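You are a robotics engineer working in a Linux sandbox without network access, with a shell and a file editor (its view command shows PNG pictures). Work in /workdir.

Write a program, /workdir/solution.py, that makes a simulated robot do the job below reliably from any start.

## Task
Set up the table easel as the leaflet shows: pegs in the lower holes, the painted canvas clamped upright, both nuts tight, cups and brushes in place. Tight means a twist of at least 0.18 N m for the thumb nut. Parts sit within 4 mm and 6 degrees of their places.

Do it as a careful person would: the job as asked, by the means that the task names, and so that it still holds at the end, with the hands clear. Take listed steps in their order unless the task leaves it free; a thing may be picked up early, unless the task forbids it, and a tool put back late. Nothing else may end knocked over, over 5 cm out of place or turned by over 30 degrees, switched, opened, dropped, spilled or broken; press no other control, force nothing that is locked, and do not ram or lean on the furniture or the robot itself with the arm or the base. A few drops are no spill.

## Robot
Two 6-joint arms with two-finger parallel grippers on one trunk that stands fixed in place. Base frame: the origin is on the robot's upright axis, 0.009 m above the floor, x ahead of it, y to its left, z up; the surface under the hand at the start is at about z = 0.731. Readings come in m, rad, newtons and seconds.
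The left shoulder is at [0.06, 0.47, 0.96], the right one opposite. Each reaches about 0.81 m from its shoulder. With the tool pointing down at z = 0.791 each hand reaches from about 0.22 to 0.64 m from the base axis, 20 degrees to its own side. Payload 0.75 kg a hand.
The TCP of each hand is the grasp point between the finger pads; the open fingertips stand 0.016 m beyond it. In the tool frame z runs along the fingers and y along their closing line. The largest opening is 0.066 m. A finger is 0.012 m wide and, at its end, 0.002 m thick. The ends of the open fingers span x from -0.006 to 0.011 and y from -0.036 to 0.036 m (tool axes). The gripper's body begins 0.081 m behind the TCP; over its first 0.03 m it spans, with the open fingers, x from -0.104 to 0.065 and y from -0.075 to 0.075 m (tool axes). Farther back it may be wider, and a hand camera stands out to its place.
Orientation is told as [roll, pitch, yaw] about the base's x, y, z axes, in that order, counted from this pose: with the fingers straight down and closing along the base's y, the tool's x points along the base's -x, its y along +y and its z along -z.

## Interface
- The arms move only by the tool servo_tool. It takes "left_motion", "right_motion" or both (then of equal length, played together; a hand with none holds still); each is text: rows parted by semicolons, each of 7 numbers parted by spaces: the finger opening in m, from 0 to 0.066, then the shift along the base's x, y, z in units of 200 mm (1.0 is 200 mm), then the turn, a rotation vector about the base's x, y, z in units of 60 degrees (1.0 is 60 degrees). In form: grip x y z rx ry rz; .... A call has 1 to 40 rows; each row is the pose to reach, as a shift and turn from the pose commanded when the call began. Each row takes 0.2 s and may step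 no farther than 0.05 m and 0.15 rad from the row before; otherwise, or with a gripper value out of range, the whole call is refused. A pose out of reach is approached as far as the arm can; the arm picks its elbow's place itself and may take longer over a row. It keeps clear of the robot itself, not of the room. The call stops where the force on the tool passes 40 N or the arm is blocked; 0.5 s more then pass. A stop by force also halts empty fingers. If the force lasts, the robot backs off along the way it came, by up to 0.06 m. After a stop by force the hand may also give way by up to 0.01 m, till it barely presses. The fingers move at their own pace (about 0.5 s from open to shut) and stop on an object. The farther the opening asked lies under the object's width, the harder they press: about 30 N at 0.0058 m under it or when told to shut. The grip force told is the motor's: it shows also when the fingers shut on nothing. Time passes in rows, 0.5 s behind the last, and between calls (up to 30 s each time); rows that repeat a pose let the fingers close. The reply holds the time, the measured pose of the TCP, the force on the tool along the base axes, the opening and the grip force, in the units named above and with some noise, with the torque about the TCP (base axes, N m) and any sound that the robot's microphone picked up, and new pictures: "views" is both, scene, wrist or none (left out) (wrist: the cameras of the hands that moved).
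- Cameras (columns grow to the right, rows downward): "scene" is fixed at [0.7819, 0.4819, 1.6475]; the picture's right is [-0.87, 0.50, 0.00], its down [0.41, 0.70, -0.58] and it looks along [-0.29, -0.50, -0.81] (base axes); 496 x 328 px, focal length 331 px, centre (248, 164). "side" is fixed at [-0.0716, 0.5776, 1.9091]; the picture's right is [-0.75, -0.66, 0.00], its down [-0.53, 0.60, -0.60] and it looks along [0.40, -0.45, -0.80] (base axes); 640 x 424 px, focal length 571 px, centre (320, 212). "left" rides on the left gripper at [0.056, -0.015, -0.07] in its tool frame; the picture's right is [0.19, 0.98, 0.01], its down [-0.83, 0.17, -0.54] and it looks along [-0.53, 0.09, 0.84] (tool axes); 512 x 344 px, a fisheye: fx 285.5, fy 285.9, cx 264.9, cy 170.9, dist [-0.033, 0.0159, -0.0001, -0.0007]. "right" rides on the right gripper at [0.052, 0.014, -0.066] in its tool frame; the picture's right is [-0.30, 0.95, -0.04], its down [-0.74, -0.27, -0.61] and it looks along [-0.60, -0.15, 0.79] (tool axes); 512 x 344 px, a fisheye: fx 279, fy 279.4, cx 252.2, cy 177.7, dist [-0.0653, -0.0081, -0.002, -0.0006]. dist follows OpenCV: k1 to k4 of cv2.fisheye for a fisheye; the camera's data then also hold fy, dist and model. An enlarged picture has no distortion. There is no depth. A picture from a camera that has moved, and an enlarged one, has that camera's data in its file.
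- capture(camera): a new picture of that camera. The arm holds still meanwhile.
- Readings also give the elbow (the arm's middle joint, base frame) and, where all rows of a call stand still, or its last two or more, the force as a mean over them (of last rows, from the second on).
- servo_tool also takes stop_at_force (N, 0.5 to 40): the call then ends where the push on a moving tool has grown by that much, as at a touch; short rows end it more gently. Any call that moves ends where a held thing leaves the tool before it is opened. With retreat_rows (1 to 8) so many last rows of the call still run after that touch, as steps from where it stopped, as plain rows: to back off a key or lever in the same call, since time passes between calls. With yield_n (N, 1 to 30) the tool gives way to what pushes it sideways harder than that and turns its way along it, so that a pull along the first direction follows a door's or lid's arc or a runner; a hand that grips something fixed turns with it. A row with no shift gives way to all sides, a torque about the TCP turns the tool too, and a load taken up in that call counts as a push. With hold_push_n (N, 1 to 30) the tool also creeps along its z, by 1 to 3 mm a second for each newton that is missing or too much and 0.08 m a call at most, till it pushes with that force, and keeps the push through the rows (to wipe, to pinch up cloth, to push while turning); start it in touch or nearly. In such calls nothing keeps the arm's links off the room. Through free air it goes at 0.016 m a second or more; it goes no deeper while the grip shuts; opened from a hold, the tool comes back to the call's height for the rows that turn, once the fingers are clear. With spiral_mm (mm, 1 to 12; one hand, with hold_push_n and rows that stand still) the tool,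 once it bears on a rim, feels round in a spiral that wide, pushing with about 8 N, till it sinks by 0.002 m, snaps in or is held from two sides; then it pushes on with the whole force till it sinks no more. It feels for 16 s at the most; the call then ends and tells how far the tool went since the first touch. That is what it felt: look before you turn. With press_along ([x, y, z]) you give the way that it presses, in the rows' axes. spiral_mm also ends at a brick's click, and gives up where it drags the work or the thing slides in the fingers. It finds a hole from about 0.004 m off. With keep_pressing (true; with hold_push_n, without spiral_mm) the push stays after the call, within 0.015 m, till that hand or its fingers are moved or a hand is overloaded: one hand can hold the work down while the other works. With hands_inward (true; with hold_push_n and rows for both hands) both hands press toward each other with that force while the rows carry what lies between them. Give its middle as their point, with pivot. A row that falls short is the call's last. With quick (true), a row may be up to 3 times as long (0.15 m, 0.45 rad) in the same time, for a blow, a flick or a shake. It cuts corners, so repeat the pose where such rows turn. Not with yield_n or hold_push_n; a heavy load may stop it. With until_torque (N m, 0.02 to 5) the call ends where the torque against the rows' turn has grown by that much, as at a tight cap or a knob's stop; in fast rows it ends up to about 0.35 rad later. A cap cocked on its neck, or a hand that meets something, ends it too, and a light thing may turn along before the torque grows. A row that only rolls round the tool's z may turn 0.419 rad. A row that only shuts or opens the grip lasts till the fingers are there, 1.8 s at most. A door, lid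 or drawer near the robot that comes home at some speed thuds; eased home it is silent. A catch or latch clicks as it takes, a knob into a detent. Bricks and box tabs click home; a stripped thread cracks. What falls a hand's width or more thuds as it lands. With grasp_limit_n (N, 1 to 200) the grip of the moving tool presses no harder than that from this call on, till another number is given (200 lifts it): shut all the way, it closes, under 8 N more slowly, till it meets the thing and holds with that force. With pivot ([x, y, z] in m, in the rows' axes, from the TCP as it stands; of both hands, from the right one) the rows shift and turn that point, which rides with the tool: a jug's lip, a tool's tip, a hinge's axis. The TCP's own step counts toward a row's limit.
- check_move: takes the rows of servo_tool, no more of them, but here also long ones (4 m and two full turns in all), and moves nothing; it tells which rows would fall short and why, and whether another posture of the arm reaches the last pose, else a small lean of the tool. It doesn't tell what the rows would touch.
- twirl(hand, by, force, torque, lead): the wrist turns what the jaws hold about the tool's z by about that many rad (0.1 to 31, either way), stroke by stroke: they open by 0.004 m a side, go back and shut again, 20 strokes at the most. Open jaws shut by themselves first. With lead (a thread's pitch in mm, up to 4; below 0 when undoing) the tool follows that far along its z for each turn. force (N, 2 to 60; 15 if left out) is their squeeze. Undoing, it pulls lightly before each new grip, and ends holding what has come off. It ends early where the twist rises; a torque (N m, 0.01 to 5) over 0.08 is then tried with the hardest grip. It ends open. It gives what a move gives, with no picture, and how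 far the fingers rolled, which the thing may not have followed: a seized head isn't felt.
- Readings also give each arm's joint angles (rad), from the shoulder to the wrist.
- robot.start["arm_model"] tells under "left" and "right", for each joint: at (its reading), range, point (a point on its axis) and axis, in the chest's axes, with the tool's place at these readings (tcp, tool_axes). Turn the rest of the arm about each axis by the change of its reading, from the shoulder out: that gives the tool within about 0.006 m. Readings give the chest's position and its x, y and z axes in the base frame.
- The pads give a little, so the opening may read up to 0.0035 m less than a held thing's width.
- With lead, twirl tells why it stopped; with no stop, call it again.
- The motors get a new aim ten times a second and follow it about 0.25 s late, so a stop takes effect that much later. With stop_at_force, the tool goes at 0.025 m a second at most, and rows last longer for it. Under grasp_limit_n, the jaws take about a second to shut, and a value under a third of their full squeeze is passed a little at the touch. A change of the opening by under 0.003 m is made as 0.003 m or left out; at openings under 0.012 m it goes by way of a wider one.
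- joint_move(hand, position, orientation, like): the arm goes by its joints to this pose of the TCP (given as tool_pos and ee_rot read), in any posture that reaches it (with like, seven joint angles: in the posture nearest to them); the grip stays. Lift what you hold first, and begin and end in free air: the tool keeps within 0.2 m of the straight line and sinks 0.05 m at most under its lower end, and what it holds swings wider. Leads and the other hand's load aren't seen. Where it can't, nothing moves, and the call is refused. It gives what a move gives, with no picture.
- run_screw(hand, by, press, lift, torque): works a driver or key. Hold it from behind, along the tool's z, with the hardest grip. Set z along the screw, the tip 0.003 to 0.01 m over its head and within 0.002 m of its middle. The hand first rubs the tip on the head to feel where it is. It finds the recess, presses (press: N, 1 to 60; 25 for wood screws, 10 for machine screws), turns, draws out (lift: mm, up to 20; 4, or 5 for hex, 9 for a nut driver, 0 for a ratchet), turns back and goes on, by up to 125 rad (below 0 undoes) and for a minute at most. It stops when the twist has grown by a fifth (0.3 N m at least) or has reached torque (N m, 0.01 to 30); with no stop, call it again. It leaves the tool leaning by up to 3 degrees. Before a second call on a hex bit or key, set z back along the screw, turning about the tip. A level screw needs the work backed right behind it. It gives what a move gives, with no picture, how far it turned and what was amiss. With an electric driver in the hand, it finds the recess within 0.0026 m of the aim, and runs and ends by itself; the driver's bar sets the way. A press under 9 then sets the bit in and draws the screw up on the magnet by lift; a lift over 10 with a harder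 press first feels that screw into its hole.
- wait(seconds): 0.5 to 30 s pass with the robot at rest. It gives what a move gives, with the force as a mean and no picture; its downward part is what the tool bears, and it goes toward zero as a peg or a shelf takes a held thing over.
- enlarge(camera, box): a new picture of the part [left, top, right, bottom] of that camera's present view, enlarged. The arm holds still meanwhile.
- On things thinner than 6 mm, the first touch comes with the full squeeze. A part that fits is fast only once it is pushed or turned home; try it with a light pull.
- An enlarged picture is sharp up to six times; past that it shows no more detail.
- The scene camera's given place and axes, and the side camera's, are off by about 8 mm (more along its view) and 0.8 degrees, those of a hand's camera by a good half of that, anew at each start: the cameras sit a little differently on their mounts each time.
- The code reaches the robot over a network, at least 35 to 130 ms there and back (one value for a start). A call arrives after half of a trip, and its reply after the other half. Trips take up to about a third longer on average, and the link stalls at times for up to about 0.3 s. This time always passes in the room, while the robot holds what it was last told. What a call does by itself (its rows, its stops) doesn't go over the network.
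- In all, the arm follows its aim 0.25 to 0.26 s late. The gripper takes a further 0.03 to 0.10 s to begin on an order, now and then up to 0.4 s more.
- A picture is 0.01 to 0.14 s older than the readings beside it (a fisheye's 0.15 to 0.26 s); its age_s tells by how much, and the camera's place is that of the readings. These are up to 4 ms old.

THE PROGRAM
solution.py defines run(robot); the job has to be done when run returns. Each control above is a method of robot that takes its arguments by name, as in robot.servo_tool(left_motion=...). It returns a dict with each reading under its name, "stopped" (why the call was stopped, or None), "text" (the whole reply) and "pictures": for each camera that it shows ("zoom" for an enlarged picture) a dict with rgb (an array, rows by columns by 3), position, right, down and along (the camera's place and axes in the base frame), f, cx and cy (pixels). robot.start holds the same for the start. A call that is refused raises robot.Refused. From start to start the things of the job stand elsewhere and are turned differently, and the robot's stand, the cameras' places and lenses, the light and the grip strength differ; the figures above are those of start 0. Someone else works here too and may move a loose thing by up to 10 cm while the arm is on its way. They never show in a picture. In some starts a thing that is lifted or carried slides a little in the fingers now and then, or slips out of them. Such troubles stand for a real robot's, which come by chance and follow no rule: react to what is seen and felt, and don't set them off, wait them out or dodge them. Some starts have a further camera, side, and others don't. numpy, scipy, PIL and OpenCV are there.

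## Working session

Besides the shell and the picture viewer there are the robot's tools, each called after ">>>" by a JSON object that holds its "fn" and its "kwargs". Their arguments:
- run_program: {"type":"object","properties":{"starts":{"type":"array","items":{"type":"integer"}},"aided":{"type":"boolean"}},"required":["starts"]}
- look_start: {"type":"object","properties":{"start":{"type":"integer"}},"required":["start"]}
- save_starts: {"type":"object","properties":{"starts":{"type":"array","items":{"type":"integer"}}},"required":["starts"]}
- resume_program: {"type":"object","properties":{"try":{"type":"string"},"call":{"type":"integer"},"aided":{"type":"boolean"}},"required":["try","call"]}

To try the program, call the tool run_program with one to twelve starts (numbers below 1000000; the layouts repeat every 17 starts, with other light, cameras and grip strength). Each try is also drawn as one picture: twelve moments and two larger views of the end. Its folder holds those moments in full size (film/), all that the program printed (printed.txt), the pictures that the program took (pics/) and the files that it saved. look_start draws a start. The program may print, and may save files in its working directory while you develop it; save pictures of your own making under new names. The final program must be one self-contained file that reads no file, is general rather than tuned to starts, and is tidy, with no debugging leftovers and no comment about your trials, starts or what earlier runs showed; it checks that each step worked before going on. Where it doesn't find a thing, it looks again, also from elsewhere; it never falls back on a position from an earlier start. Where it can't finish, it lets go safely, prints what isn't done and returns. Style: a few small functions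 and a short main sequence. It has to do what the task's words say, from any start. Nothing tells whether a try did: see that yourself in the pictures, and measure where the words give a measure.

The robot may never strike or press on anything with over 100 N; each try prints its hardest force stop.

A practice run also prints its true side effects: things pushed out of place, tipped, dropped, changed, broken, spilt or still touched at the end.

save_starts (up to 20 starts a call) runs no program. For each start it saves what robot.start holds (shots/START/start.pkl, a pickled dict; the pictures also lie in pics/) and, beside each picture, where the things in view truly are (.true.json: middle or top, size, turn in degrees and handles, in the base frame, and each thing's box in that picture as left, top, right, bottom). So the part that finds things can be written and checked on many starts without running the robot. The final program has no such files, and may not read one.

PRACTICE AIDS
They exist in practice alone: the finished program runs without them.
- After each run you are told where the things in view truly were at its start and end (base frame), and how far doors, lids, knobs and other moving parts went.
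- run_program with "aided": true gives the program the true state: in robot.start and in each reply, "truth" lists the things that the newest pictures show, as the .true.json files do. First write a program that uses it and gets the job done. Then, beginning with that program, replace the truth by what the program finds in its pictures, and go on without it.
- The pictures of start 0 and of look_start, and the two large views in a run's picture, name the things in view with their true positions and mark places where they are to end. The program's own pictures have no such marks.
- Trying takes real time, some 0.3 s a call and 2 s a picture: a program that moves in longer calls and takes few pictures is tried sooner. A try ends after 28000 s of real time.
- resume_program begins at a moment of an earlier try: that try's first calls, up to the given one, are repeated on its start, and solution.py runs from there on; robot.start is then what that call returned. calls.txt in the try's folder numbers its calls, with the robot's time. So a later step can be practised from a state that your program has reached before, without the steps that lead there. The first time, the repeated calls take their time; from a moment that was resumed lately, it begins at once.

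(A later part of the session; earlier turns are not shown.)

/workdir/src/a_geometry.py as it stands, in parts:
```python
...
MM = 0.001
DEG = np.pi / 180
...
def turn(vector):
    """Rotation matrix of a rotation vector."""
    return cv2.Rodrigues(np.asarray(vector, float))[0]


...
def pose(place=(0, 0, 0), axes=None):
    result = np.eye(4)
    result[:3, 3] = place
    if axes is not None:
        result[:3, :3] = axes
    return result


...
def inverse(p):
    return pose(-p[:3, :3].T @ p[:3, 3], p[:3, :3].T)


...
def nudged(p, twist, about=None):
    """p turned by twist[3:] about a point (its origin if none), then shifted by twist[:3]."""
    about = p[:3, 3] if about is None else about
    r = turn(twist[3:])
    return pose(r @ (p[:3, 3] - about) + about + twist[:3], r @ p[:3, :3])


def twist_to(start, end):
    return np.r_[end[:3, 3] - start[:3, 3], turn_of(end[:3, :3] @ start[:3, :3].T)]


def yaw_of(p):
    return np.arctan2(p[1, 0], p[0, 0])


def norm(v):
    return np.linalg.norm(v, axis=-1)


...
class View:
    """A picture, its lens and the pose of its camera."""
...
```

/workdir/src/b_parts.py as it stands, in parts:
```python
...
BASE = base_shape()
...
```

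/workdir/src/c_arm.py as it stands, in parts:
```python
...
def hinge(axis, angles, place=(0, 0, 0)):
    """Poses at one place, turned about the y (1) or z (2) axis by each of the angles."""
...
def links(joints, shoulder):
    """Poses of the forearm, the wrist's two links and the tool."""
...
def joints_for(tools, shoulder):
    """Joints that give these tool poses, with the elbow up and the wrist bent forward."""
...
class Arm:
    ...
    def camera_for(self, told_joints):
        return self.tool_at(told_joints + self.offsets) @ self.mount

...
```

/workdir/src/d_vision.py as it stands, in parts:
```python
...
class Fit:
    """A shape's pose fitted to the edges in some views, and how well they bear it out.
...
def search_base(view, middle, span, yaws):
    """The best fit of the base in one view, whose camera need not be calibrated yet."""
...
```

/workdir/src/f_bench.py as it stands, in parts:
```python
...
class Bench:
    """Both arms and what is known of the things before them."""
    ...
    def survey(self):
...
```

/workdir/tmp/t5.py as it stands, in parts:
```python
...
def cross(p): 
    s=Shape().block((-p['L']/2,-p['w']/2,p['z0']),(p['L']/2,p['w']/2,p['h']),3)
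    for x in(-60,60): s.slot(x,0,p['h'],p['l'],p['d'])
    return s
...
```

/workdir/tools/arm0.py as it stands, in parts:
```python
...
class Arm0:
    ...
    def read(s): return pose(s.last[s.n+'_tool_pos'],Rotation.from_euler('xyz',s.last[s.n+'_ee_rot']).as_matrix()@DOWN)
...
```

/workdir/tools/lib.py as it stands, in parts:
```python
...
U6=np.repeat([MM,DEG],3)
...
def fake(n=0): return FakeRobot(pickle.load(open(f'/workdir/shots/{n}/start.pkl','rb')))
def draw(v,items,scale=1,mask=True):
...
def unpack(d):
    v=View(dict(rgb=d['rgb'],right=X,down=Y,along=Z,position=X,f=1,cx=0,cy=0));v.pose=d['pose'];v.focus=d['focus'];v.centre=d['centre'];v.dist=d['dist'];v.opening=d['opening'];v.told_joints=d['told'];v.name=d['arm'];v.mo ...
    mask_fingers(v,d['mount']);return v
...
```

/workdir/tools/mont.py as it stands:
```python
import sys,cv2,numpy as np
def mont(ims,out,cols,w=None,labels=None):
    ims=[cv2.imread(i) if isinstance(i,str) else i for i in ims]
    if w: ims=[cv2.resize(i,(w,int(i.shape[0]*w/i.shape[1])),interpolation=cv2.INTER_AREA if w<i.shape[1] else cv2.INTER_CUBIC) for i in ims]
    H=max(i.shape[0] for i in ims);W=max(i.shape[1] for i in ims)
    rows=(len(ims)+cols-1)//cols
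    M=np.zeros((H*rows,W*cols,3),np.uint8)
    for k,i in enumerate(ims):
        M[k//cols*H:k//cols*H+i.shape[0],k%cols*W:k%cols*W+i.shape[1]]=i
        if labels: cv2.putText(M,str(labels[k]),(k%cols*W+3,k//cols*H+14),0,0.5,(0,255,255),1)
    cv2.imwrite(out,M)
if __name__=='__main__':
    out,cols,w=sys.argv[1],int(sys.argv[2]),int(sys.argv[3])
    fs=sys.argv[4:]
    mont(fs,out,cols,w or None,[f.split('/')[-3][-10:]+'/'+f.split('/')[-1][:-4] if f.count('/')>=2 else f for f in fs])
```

>>> {"fn": "resume_program", "kwargs": {"try": "013_start0", "call": 85}}

```text
start 0: the program ran to its end; ended at 463 s after 280 calls; force stops 0; side effects: none; picture: runs/017_start0/film.png
truly, at the start (base frame, m): easel base middle [0.469, -0.031, 0.768], turned -83.0 degrees; easel upright middle [0.635, 0.056, 0.854], turned 87.0 degrees; rest peg middle [0.364, -0.325, 0.754], turned -155.0 degrees; easel upright middle [0.603, -0.083, 0.854], turned 98.0 degrees; rest peg middle [0.355, 0.012, 0.754], turned 116.0 degrees; cross rail middle [0.375, 0.284, 0.744], turned 65.0 degrees; picture ledge middle [0.467, 0.24, 0.747], turned 76.0 degrees; top clamp middle [0.567, 0.263, 0.747], turned -106.0 degrees; head rail middle [0.663, 0.224, 0.743], turned -98.0 degrees; painted canvas middle [0.623, -0.319, 0.787], turned 87.0 degrees; dipper cup middle [0.415, -0.284, 0.756], turned 107.0 degrees; dipper cup middle [0.499, -0.517, 0.75], turned -92.0 degrees; blue stencil brush middle [0.53, -0.293, 0.797], turned -135.0 degrees; green stencil brush middle [0.514, -0.401, 0.792], turned -108.0 degrees; yellow stencil brush middle [0.503, -0.238, 0.787], turned -61.0 degrees; thumb nut middle [0.336, -0.142, 0.744], turned -28.0 degrees
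truly, at the end (base frame, m): easel base middle [0.469, -0.031, 0.768], turned -83.0 degrees; easel upright middle [0.635, 0.056, 0.854], turned 87.0 degrees; rest peg middle [0.364, -0.325, 0.754], turned -155.0 degrees; easel upright middle [0.603, -0.083, 0.854], turned 98.0 degrees; rest peg middle [0.355, 0.012, 0.754], turned 116.0 degrees; cross rail middle [0.375, 0.284, 0.744], turned 65.0 degrees; picture ledge middle [0.467, 0.24, 0.747], turned 76.0 degrees; top clamp middle [0.567, 0.263, 0.747], turned -106.0 degrees; head rail middle [0.663, 0.224, 0.743], turned -98.0 degrees; painted canvas middle [0.623, -0.319, 0.787], turned 87.0 degrees; dipper cup middle [0.415, -0.284, 0.756], turned 107.0 degrees; dipper cup middle [0.499, -0.517, 0.75], turned -92.0 degrees; blue stencil brush middle [0.53, -0.293, 0.797], turned -135.0 degrees; green stencil brush middle [0.514, -0.401, 0.792], turned -108.0 degrees; yellow stencil brush middle [0.503, -0.238, 0.787], turned -61.0 degrees; thumb nut middle [0.336, -0.142, 0.744], turned -28.0 degrees
```

```bash
cd /workdir && cat runs/017_start0/log.txt | cut -c1-400; cat > tmp/c1.py <<'E'
exec(open('/workdir/tools/lib.py').read())
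D=pickle.load(open('runs/017_start0/cal.pkl','rb')); base=D['base']; res=[]
for k,o in enumerate(D['out']):
    v=unpack(o['v']); f=Fit([v],BASE,base,[.01]*3+[.05]*3,reach=6*MM)
    if f.support<.6:
        f=search_base(v,base[:3,3],.1,yaw_of(base)+np.arange(-6,7,2)*DEG); print('searched',k,twist_to(base,f.pose)/U6,f.support)
        if f.support>.7 and norm(twist_to(base,f.pose)[:2])>.02: base=f.pose; print('MOVED')
    f=Fit([v],BASE,f.pose,[.01]*3+[.05]*3,reach=2*MM)
    o.update(seen=inverse(v.pose)@f.pose,know=f.knowledge,sup=f.support,count=f.count,base=base); o['v']['rgb']=None
    if k%3==0: print(k,v.name[0],v.told_joints,twist_to(base,f.pose)/U6,round(f.support,2),f.count)
pickle.dump(D,open('tmp/cal.pkl','wb'))
E
python tmp/c1.py
```

```text
0 l [-0.79  0.55  1.49 -0.57  0.59 -0.53] [ 0.52  0.09 -0.17 -0.11 -0.06 -0.12] 0.87 583
3 l [-1.02  0.68  1.33  0.52  0.59 -0.31] [ 0.02 -0.18  0.25  0.05  0.07  0.  ] 0.89 482
6 l [-0.95  1.    0.54  0.24  1.48  0.05] [ 0.11 -0.34  0.46  0.02  0.13 -0.01] 0.91 398
9 l [-0.35  0.81  1.42 -1.22  1.17  0.85] [ 0.2   0.15  0.2  -0.13  0.1  -0.15] 0.92 643
12 l [-0.45  0.42  1.93 -1.39  0.64  2.46] [-0.48 -0.31  0.28 -0.01  0.12 -0.13] 0.92 684
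15 l [-0.46  0.34  2.44 -2.26  0.88  0.39] [ 0.39 -0.48  0.28 -0.24 -0.12 -0.07] 0.89 771
18 l [-0.31  1.03  1.11 -1.35  1.4  -2.  ] [-0.28  0.29 -0.6  -0.12  0.14  0.07] 0.97 725
21 l [-0.95  0.65  1.32 -0.04  0.56 -2.89] [-0.03  0.35 -0.51 -0.03 -0.03 -0.04] 0.92 565
24 l [-1.3   0.8   1.2   0.88  1.23 -2.91] [ 0.08  0.11  0.08  0.06 -0.11  0.01] 0.87 515
27 l [-1.06  0.53  1.7   0.88  0.48 -2.16] [ 0.37  0.05 -0.05 -0.05 -0.05 -0.11] 0.88 596
30 l [-1.38  0.58  1.59  1.07  1.17 -0.8 ] [-0.09 -0.56  0.24  0.02  0.07  0.01] 0.9 624
33 l [-1.09  0.71  1.44  0.93  0.35  1.98] [-0.49  0.32 -0.07 -0.   -0.1   0.07] 0.96 387
36 l [-1.11  0.24  2.1   1.57  0.32  2.7 ] [ 0.47 -0.2   0.5  -0.1  -0.16 -0.05] 0.85 646
39 l [-1.25  1.04  0.54  0.65  1.43  2.79] [-0.27  0.07 -0.05  0.01 -0.06  0.01] 0.92 561
42 l [-0.46  0.32  2.32 -2.22  0.71 -2.57] [-0.28 -0.22  0.44 -0.03  0.07 -0.09] 0.93 656
45 r [ 0.28  0.32  1.76  0.68  1.01 -1.13] [ 1.21  0.27  0.37 -0.01 -0.14 -0.13] 0.91 720
48 r [ 0.79  0.53  1.3  -0.17  1.2   0.31] [ 0.35 -0.16  0.07 -0.01 -0.22 -0.08] 0.8 542
51 r [0.33 0.51 1.58 0.91 1.14 1.16] [-0.2  -0.04  0.6  -0.05  0.16  0.03] 0.85 615
54 r [0.29 0.36 2.57 2.42 1.1  1.64] [ 1.   -0.08  0.29  0.1  -0.06 -0.12] 0.93 693
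57 r [0.82 0.56 1.39 0.16 0.83 2.46] [-0.57  0.05  0.06 -0.04  0.17 -0.03] 0.95 611
60 r [ 1.28  0.79  1.41 -1.13  1.16  2.64] [-0.42 -0.3  -0.04 -0.14 -0.04 -0.15] 0.83 450
63 r [ 1.27  0.51  1.68 -1.09  1.16  0.46] [ 0.33 -0.16  0.19  0.02 -0.16 -0.02] 0.92 643
66 r [ 1.02  0.51  2.26 -2.68  0.87 -0.2 ] [-0.21 -0.4   0.16  0.05  0.08  0.05] 0.93 630
69 r [ 0.91  0.32  1.75 -0.42  0.61 -0.7 ] [ 0.47  0.06  0.66  0.14 -0.25 -0.04] 0.88 746
72 r [ 1.01  0.2   2.44 -2.83  0.54 -2.6 ] [ 0.49 -0.73  0.13 -0.06  0.03 -0.18] 0.92 506
75 r [ 0.9   0.61  0.99 -0.22  1.36 -2.86] [-0.49  0.18  0.07  0.04  0.07  0.02] 0.94 638
78 r [ 0.37  0.78  1.09  0.71  1.32 -2.58] [-0.02  0.98  1.08  0.21  0.21 -0.06] 0.93 704
81 r [ 0.48  0.16  2.33  1.9   0.46 -2.48] [ 1.51 -0.04  0.62  0.06 -0.18 -0.21] 0.94 774
84 r [ 0.85  0.35  2.17  2.73  0.42 -0.84] [ 0.18 -0.82 -0.02 -0.08  0.12 -0.09] 0.94 754
87 r [ 0.89  0.68  0.81 -0.16  1.54  2.75] [-0.53  0.07  0.12 -0.11  0.14  0.01] 0.92 608
```

```bash
cd /workdir && cat > tmp/c2.py <<'E'
exec(open('/workdir/tools/lib.py').read())
D=pickle.load(open('tmp/cal.pkl','rb')); base=D['base']
O=[o for o in D['out'] if o['sup']>.7 and o['count']>300]
scatter=np.diag(np.repeat([0.1*MM,0.0005],3)**2)
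def grav(q,sh):
    fo,fk,wr,tl=links(q,sh); a1=hinge(2,q[:,0],sh)
    axes=[a1[:,:3,2],a1[:,:3,1],fo[:,:3,1],fk[:,:3,2],wr[:,:3,1],tl[:,:3,2]]; org=[a1[:,:3,3]]*2+[fo[:,:3,3]]+[fk[:,:3,3]]*3
    com=tl[:,:3,3]-.11*tl[:,:3,2]-.01*tl[:,:3,0]
    return np.stack([(np.cross(com-o,-Z)*a).sum(1) for a,o in zip(axes,org)],1)
def run(terms,show=False,sub=None):
    A={}
    for n,s in(('left',1),('right',-1)):
        oo=[o for o in O if o['v']['arm']==n]; q=np.array([o['v']['told'] for o in oo]); sh=np.array([.06,.47*s,.96]); g=grav(q,sh)
        feats=dict(grav=g/g.std(0)-g.mean(0)/g.std(0),sg=np.tanh(g/g.std(0)*5),gain=q-q.mean(0),way=np.array([o['way'] for o in oo]),dq=np.array([o['dq'] for o in oo])/.01,sin=np.sin(q),cos=np.cos(q),s2=np.sin(2*q),c2=np.cos(2*q))
        A[n]=dict(q=q,sh=sh,F=[feats[t] for t in terms if t in feats],mount=oo[0]['v']['told_mount'],seen=np.array([o['seen'] for o in oo]),W=np.array([np.linalg.cholesky(np.linalg.inv(np.linalg.inv(o['know']+np.eye(6))+scatter)).T for o in oo]))
    nf=len(A['left']['F']); m=15+6*nf+7
    def res(x,raw=False):
        B=nudged(base,x[:6]*.01); out=[]
        for a,e in zip(A.values(),x[6:].reshape(2,m)):
            q=a['q']+e[:6]*.03+sum(f*e[22+6*k:28+6*k]*.004 for k,f in enumerate(a['F']))
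            T=links(q,np.zeros(3))[-1]
            if 'tilt' in terms: T=pose(axes=turn(np.r_[e[15:17]*.005,0]))@T
            if 'len' in terms:
                fo=links(q,np.zeros(3))[0]; T[:,:3,3]+=fo[:,:3,3]*e[17]*.005+fo[:,:3,2]*e[18]*.0015
            seen=a['seen'].copy()
            if 'f' in terms: seen[:,:3,3]*=1+e[19]*.005
            E=inverse(B)@pose(a['sh']+e[6:9]*.008)@T@nudged(a['mount'],e[9:15]*np.repeat([.004,.008],3))@seen
            tw=np.c_[E[:,:3,3],Rotation.from_matrix(E[:,:3,:3]).as_rotvec()]
            out.append(tw/U6 if raw else np.einsum('nij,nj->ni',a['W'],tw))
        return out if raw else np.r_[np.concatenate(out).ravel(),x[6:],B[:2,2]/.002]
    r=least_squares(res,np.zeros(6+2*m),loss='soft_l1',f_scale=2); R=res(r.x,True)
    print(terms,round(r.cost),[np.sqrt((x**2).mean(0)) for x in R],[abs(x[:,:3]).max().round(2) for x in R])
    if show:
        for e in r.x[6:].reshape(2,m): print('  off',e[:6]*.03/DEG,'sh',e[6:9]*8,'mount',e[9:12]*4,e[12:15]*.008/DEG,'x',e[15:20]*5,'\n  ',e[22:]*4)
for t in ([],['grav'],['sg'],['gain'],['way'],['dq'],['sin','cos'],['tilt'],['len'],['f']): run(t,t in([],['grav'],['way'],['sg']))
E
python tmp/c2.py; python - <<'E'
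exec(open('/workdir/tools/lib.py').read())
import json
for f in sorted(glob.glob('runs/016_start0/pics/*.json'))[-9:]:
    d=json.load(open(f)); print(f[-14:],{k:d[k] for k in d if k in('position','along','f','cx','cy','age_s')})
E
```

```text
[] 294 [array([0.14, 0.14, 0.15, 0.06, 0.04, 0.03]), array([0.28, 0.5 , 0.26, 0.12, 0.09, 0.06])] [np.float64(0.37), np.float64(1.53)]
  off [ 0.61 -0.06  0.07 -0.5  -0.6   1.61] sh [ 0.32  1.44 -0.65] mount [ 5.96 -1.25 -7.18] [ 0.34 -0.01  0.1 ] x [-0. -0.  0. -0.  0.] 
   []
  off [-0.36  0.    0.01  2.52 -2.84 -0.11] sh [-0.32 -1.44  0.65] mount [-0.82 -2.56  5.59] [ 0.16 -0.23  0.02] x [0. 0. 0. 0. 0.] 
   []
/143_zoom.json {'position': [0.5369, 0.0917, 0.9241], 'along': [-0.5281, -0.7643, -0.3701], 'f': 873.1, 'cx': 274.0, 'cy': 538.9, 'age_s': 0.207}
/144_left.json {'position': [0.5369, 0.0917, 0.9241], 'along': [-0.5281, -0.7643, -0.3701], 'f': 285.5, 'cx': 264.9, 'cy': 170.9, 'age_s': 0.21}
145_right.json {'position': [0.4077, -0.0881, 0.9111], 'along': [0.9727, -0.0386, -0.2288], 'f': 279.0, 'cx': 252.2, 'cy': 177.7, 'age_s': 0.202}
149_right.json {'position': [0.4077, -0.0881, 0.9111], 'along': [0.9727, -0.0386, -0.2288], 'f': 279.0, 'cx': 252.2, 'cy': 177.7, 'age_s': 0.203}
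/152_zoom.json {'position': [0.555, 0.1295, 0.9323], 'along': [-0.5399, -0.6906, -0.4813], 'f': 1455.3, 'cx': 294.8, 'cy': 680.4, 'age_s': 0.236}
/155_zoom.json {'position': [0.3602, 0.0605, 0.918], 'along': [0.627, -0.4704, -0.621], 'f': 1443.4, 'cx': 380.5, 'cy': 643.0, 'age_s': 0.221}
/173_zoom.json {'position': [0.3602, 0.0605, 0.918], 'along': [0.627, -0.4704, -0.621], 'f': 1471.3, 'cx': 312.1, 'cy': 650.5, 'age_s': 0.227}
/176_zoom.json {'position': [0.3605, 0.0607, 0.9185], 'along': [0.629, -0.4727, -0.6172], 'f': 960.1, 'cx': 368.0, 'cy': 521.4, 'age_s': 0.218}
179_right.json {'position': [0.4006, -0.0895, 0.8564], 'along': [0.9805, -0.0173, -0.1957], 'f': 279.0, 'cx': 252.2, 'cy': 177.7, 'age_s': 0.202}/workdir/tmp/c2.py:14: RuntimeWarning: invalid value encountered in divide
  feats=dict(grav=g/g.std(0)-g.mean(0)/g.std(0),sg=np.tanh(g/g.std(0)*5),gain=q-q.mean(0),way=np.array([o['way'] for o in oo]),dq=np.array([o['dq'] for o in oo])/.01,sin=np.sin(q),cos=np.cos(q),s2=np.sin(2*q),c2=np.cos(2*q))
numpy/linalg/_linalg.py:2431: RuntimeWarning: invalid value encountered in det
  r = _umath_linalg.det(a, signature=signature)
Traceback (most recent call last):
  File "/workdir/tmp/c2.py", line 35, in <module>
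    for t in ([],['grav'],['sg'],['gain'],['way'],['dq'],['sin','cos'],['tilt'],['len'],['f']): run(t,t in([],['grav'],['way'],['sg']))
                                                                                                ~~~^^^^^^^^^^^^^^^^^^^^^^^^^^^^^^^^^^^^
  File "/workdir/tmp/c2.py", line 31, in run
    r=least_squares(res,np.zeros(6+2*m),loss='soft_l1',f_scale=2); R=res(r.x,True)
  File "/workdir/tmp/c2.py", line 28, in res
    tw=np.c_[E[:,:3,3],Rotation.from_matrix(E[:,:3,:3]).as_rotvec()]
                       ~~~~~~~~~~~~~~~~~~~~^^^^^^^^^^^^
  File "scipy/spatial/transform/_rotation.pyx", line 1159, in scipy.spatial.transform._rotation.Rotation.from_matrix
numpy.linalg.LinAlgError: SVD did not converge
```

```bash
cd /workdir && sed -i 's|grav=g/g.std(0)-g.mean(0)/g.std(0),sg=np.tanh(g/g.std(0)\*5)|grav=g/np.array([1,.1,.1,.1,.1,.01]),sg=np.tanh(g/(g.std(0)+1e-9)*5)|' tmp/c2.py && OMP_NUM_THREADS=1 python tmp/c2.py 2>&1 | tail -32
```

```text
[] 294 [array([0.14, 0.14, 0.15, 0.06, 0.04, 0.03]), array([0.28, 0.5 , 0.26, 0.12, 0.09, 0.06])] [np.float64(0.37), np.float64(1.53)]
  off [ 0.61 -0.06  0.07 -0.5  -0.6   1.61] sh [ 0.32  1.44 -0.65] mount [ 5.96 -1.25 -7.18] [ 0.34 -0.01  0.1 ] x [ 0. -0.  0. -0.  0.] 
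   []
  off [-0.36  0.    0.01  2.52 -2.84 -0.11] sh [-0.32 -1.44  0.65] mount [-0.82 -2.56  5.59] [ 0.16 -0.23  0.02] x [0. 0. 0. 0. 0.] 
   []
['grav'] 262 [array([0.14, 0.14, 0.14, 0.05, 0.04, 0.03]), array([0.26, 0.47, 0.26, 0.11, 0.07, 0.06])] [np.float64(0.36), np.float64(1.48)]
  off [ 0.6  -0.07  0.09 -0.5  -0.59  1.6 ] sh [ 0.31  1.44 -0.91] mount [ 5.95 -1.27 -7.2 ] [ 0.34 -0.01  0.1 ] x [ 0. -0.  0. -0.  0.] 
   [-0.    0.02 -0.19 -0.26  0.4   0.52]
  off [-0.37  0.02  0.04  2.53 -2.86 -0.12] sh [-0.31 -1.44  0.91] mount [-0.82 -2.57  5.71] [ 0.16 -0.23  0.02] x [-0. -0. -0. -0.  0.] 
   [-0.   -0.01 -0.06  1.41 -0.57  0.35]
['sg'] 250 [array([0.14, 0.14, 0.14, 0.05, 0.04, 0.03]), array([0.27, 0.45, 0.24, 0.11, 0.07, 0.06])] [np.float64(0.36), np.float64(1.41)]
  off [ 0.61 -0.07  0.07 -0.5  -0.6   1.6 ] sh [ 0.31  1.49 -0.95] mount [ 5.95 -1.27 -7.14] [ 0.34 -0.01  0.1 ] x [-0. -0. -0.  0. -0.] 
   [-0.   -0.02  0.02 -0.04  0.13  0.28]
  off [-0.36  0.03  0.    2.53 -2.85 -0.11] sh [-0.31 -1.49  0.95] mount [-0.82 -2.59  5.77] [ 0.16 -0.23  0.02] x [-0.  0. -0. -0. -0.] 
   [-0.    0.01  0.    0.85 -0.12  0.18]
['gain'] 260 [array([0.14, 0.15, 0.14, 0.06, 0.04, 0.03]), array([0.27, 0.47, 0.26, 0.11, 0.09, 0.06])] [np.float64(0.38), np.float64(1.7)]
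['way'] 283 [array([0.14, 0.14, 0.15, 0.06, 0.04, 0.03]), array([0.27, 0.49, 0.25, 0.12, 0.09, 0.06])] [np.float64(0.36), np.float64(1.65)]
  off [ 0.61 -0.06  0.08 -0.5  -0.6   1.61] sh [ 0.31  1.41 -0.63] mount [ 5.96 -1.25 -7.19] [ 0.34 -0.01  0.1 ] x [ 0. -0.  0. -0. -0.] 
   [-0.    0.02 -0.02  0.07  0.01 -0.17]
  off [-0.37 -0.01  0.02  2.53 -2.84 -0.11] sh [-0.31 -1.41  0.63] mount [-0.81 -2.55  5.55] [ 0.16 -0.23  0.02] x [ 0. -0. -0. -0.  0.] 
   [-0.12  0.02 -0.14 -0.24 -0.05  0.18]
['dq'] 284 [array([0.14, 0.14, 0.15, 0.06, 0.04, 0.03]), array([0.26, 0.5 , 0.25, 0.12, 0.08, 0.06])] [np.float64(0.35), np.float64(1.59)]
['sin', 'cos'] 233 [array([0.14, 0.14, 0.14, 0.06, 0.04, 0.03]), array([0.26, 0.41, 0.24, 0.11, 0.09, 0.06])] [np.float64(0.35), np.float64(1.49)]
['tilt'] 292 [array([0.14, 0.14, 0.15, 0.06, 0.04, 0.03]), array([0.28, 0.5 , 0.26, 0.11, 0.09, 0.06])] [np.float64(0.36), np.float64(1.51)]
['len'] 282 [array([0.14, 0.14, 0.15, 0.06, 0.04, 0.03]), array([0.28, 0.52, 0.24, 0.12, 0.08, 0.06])] [np.float64(0.38), np.float64(1.61)]
['f'] 285 [array([0.14, 0.14, 0.15, 0.06, 0.04, 0.03]), array([0.27, 0.52, 0.25, 0.12, 0.08, 0.06])] [np.float64(0.37), np.float64(1.56)]
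```

```bash
cd /workdir && cat > tmp/c3.py <<'E'
exec(open('/workdir/tools/lib.py').read())
import json
D=pickle.load(open('tmp/cal.pkl','rb')); base=D['base']
S=pickle.load(open('runs/013_start0/survey.pkl','rb'))
b=Bench(fake(0))
for a,s in zip(b.arms,S['arms']): a.__dict__.update(s); print(a.offsets/DEG,(a.shoulder-a.told_shoulder)/MM,twist_to(a.told_mount,a.mount)/U6)
ims=[]
for n in ('142_left','143_zoom','152_zoom','155_zoom'):
    f='runs/016_start0/pics/'+n
    if not os.path.exists(f+'.json'): continue
    d=json.load(open(f+'.json')); d['rgb']=cv2.imread(f+'.png')[...,::-1]; v=View(d); a=b.arms[0]
    q=joints_for(v.pose@inverse(a.told_mount),a.told_shoulder); v.pose=a.camera_for(q)
    F=Fit([v],BASE,base,[.01]*3+[.05]*3,reach=5*MM); print(n,q,twist_to(base,F.pose)/U6,F.support,'cam',twist_to(v.pose,base@inverse(F.pose)@v.pose)/U6); ims.append(draw(v,[(BASE,base)]))
cv2.imwrite('tmp/m.png',np.hstack([cv2.resize(i,(450,450)) for i in ims]))
for k,o in enumerate(D['out']):
    if k>=45 and k<70: print(k,o['v']['told'],twist_to(base,o['v']['pose']@o['seen'])/U6,round(o['sup'],2))
E
python tmp/c3.py
```

```text
[ 0.56  0.04 -0.02 -0.47 -0.5   1.62] [ 0.54  1.38 -0.4 ] [ 5.76 -0.94 -8.19  0.37  0.01  0.07]
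[-0.37 -0.13  0.07  2.62 -2.83 -0.11] [-0.54 -1.38  0.4 ] [-1.   -2.3   5.56  0.19 -0.24  0.02]
143_zoom [-0.56  0.73  1.43 -1.49  0.89 -2.47] [ 0.26  0.77  0.36 -0.09  0.11 -0.11] 0.89686787116778 cam [-0.87 -0.92 -0.02  0.09 -0.11  0.11]
152_zoom [-0.43  0.78  1.41 -1.5   1.1  -1.97] [ 0.12 -0.12 -0.41 -0.16  0.01  0.11] 0.9125434421771357 cam [ 0.14 -0.61  0.92  0.16 -0.01 -0.11]
155_zoom [-0.74  0.61  1.89 -2.34  0.64  0.62] [-0.23 -0.65 -0.09 -0.26 -0.07  0.1 ] 0.9238853788737992 cam [ 0.62  0.    0.67  0.26  0.07 -0.1 ]
45 [ 0.28  0.32  1.76  0.68  1.01 -1.13] [ 1.21  0.27  0.37 -0.01 -0.14 -0.13] 0.91
46 [ 0.63  0.88  0.84  0.38  1.35 -0.38] [ 0.19  0.73  0.63  0.01 -0.08  0.  ] 0.92
47 [ 0.93  0.81  0.58 -0.29  1.81  0.05] [ 1.17  0.25  0.47 -0.12 -0.24  0.14] 0.83
48 [ 0.79  0.53  1.3  -0.17  1.2   0.31] [ 0.35 -0.16  0.07 -0.01 -0.22 -0.08] 0.8
49 [ 0.8   0.53  1.3  -0.16  1.2   0.3 ] [ 0.59 -0.    0.11 -0.06 -0.11 -0.08] 0.81
50 [0.41 0.97 0.47 0.46 1.9  0.86] [-1.2  -1.2   1.47 -0.    0.15 -0.06] 0.94
51 [0.33 0.51 1.58 0.91 1.14 1.16] [-0.2  -0.04  0.6  -0.05  0.16  0.03] 0.85
52 [0.1  0.42 2.13 1.58 1.07 1.62] [ 0.72  0.16  0.68  0.08  0.01 -0.03] 0.91
53 [0.29 0.37 2.57 2.42 1.1  1.65] [ 1.36 -0.04  0.42  0.1  -0.05 -0.13] 0.94
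54 [0.29 0.36 2.57 2.42 1.1  1.64] [ 1.   -0.08  0.29  0.1  -0.06 -0.12] 0.93
55 [0.63 0.29 2.2  2.28 0.36 2.52] [ 1.    0.44  0.87  0.2  -0.16 -0.13] 0.88
56 [0.52 0.3  1.85 0.87 0.63 2.88] [-0.08  0.82  0.73  0.19  0.05  0.01] 0.94
57 [0.82 0.56 1.39 0.16 0.83 2.46] [-0.57  0.05  0.06 -0.04  0.17 -0.03] 0.95
58 [ 0.9   0.35  1.87 -0.49  0.44  2.  ] [ 0.33 -0.74 -0.19 -0.19 -0.06 -0.18] 0.92
59 [ 0.9   0.34  1.87 -0.5   0.44  2.01] [ 0.35 -0.84  0.09 -0.21 -0.07 -0.17] 0.9
60 [ 1.28  0.79  1.41 -1.13  1.16  2.64] [-0.42 -0.3  -0.04 -0.14 -0.04 -0.15] 0.83
61 [ 1.2   0.43  2.09 -1.69  0.76  2.69] [ 0.17 -0.59 -0.02 -0.01  0.01 -0.03] 0.88
62 [ 0.85  0.24  2.51 -2.81  0.69  2.11] [ 1.05 -0.4   0.38  0.08 -0.08 -0.16] 0.92
63 [ 1.27  0.51  1.68 -1.09  1.16  0.46] [ 0.33 -0.16  0.19  0.02 -0.16 -0.02] 0.92
64 [ 1.27  0.51  1.67 -1.07  1.17  0.45] [ 0.15 -0.34 -0.17  0.01 -0.11 -0.03] 0.94
65 [ 1.18  0.18  2.16 -1.57  0.68 -0.34] [-0.22  0.28  0.11  0.14 -0.03  0.02] 0.93
66 [ 1.02  0.51  2.26 -2.68  0.87 -0.2 ] [-0.21 -0.4   0.16  0.05  0.08  0.05] 0.93
67 [ 1.31  0.97  0.9  -0.96  1.33 -0.8 ] [-0.28  0.44 -0.48 -0.01 -0.03  0.13] 0.92
68 [ 0.9   0.32  1.73 -0.39  0.64 -0.7 ] [ 0.27 -0.22  0.27  0.05 -0.14 -0.11] 0.92
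69 [ 0.91  0.32  1.75 -0.42  0.61 -0.7 ] [ 0.47  0.06  0.66  0.14 -0.25 -0.04] 0.88
```

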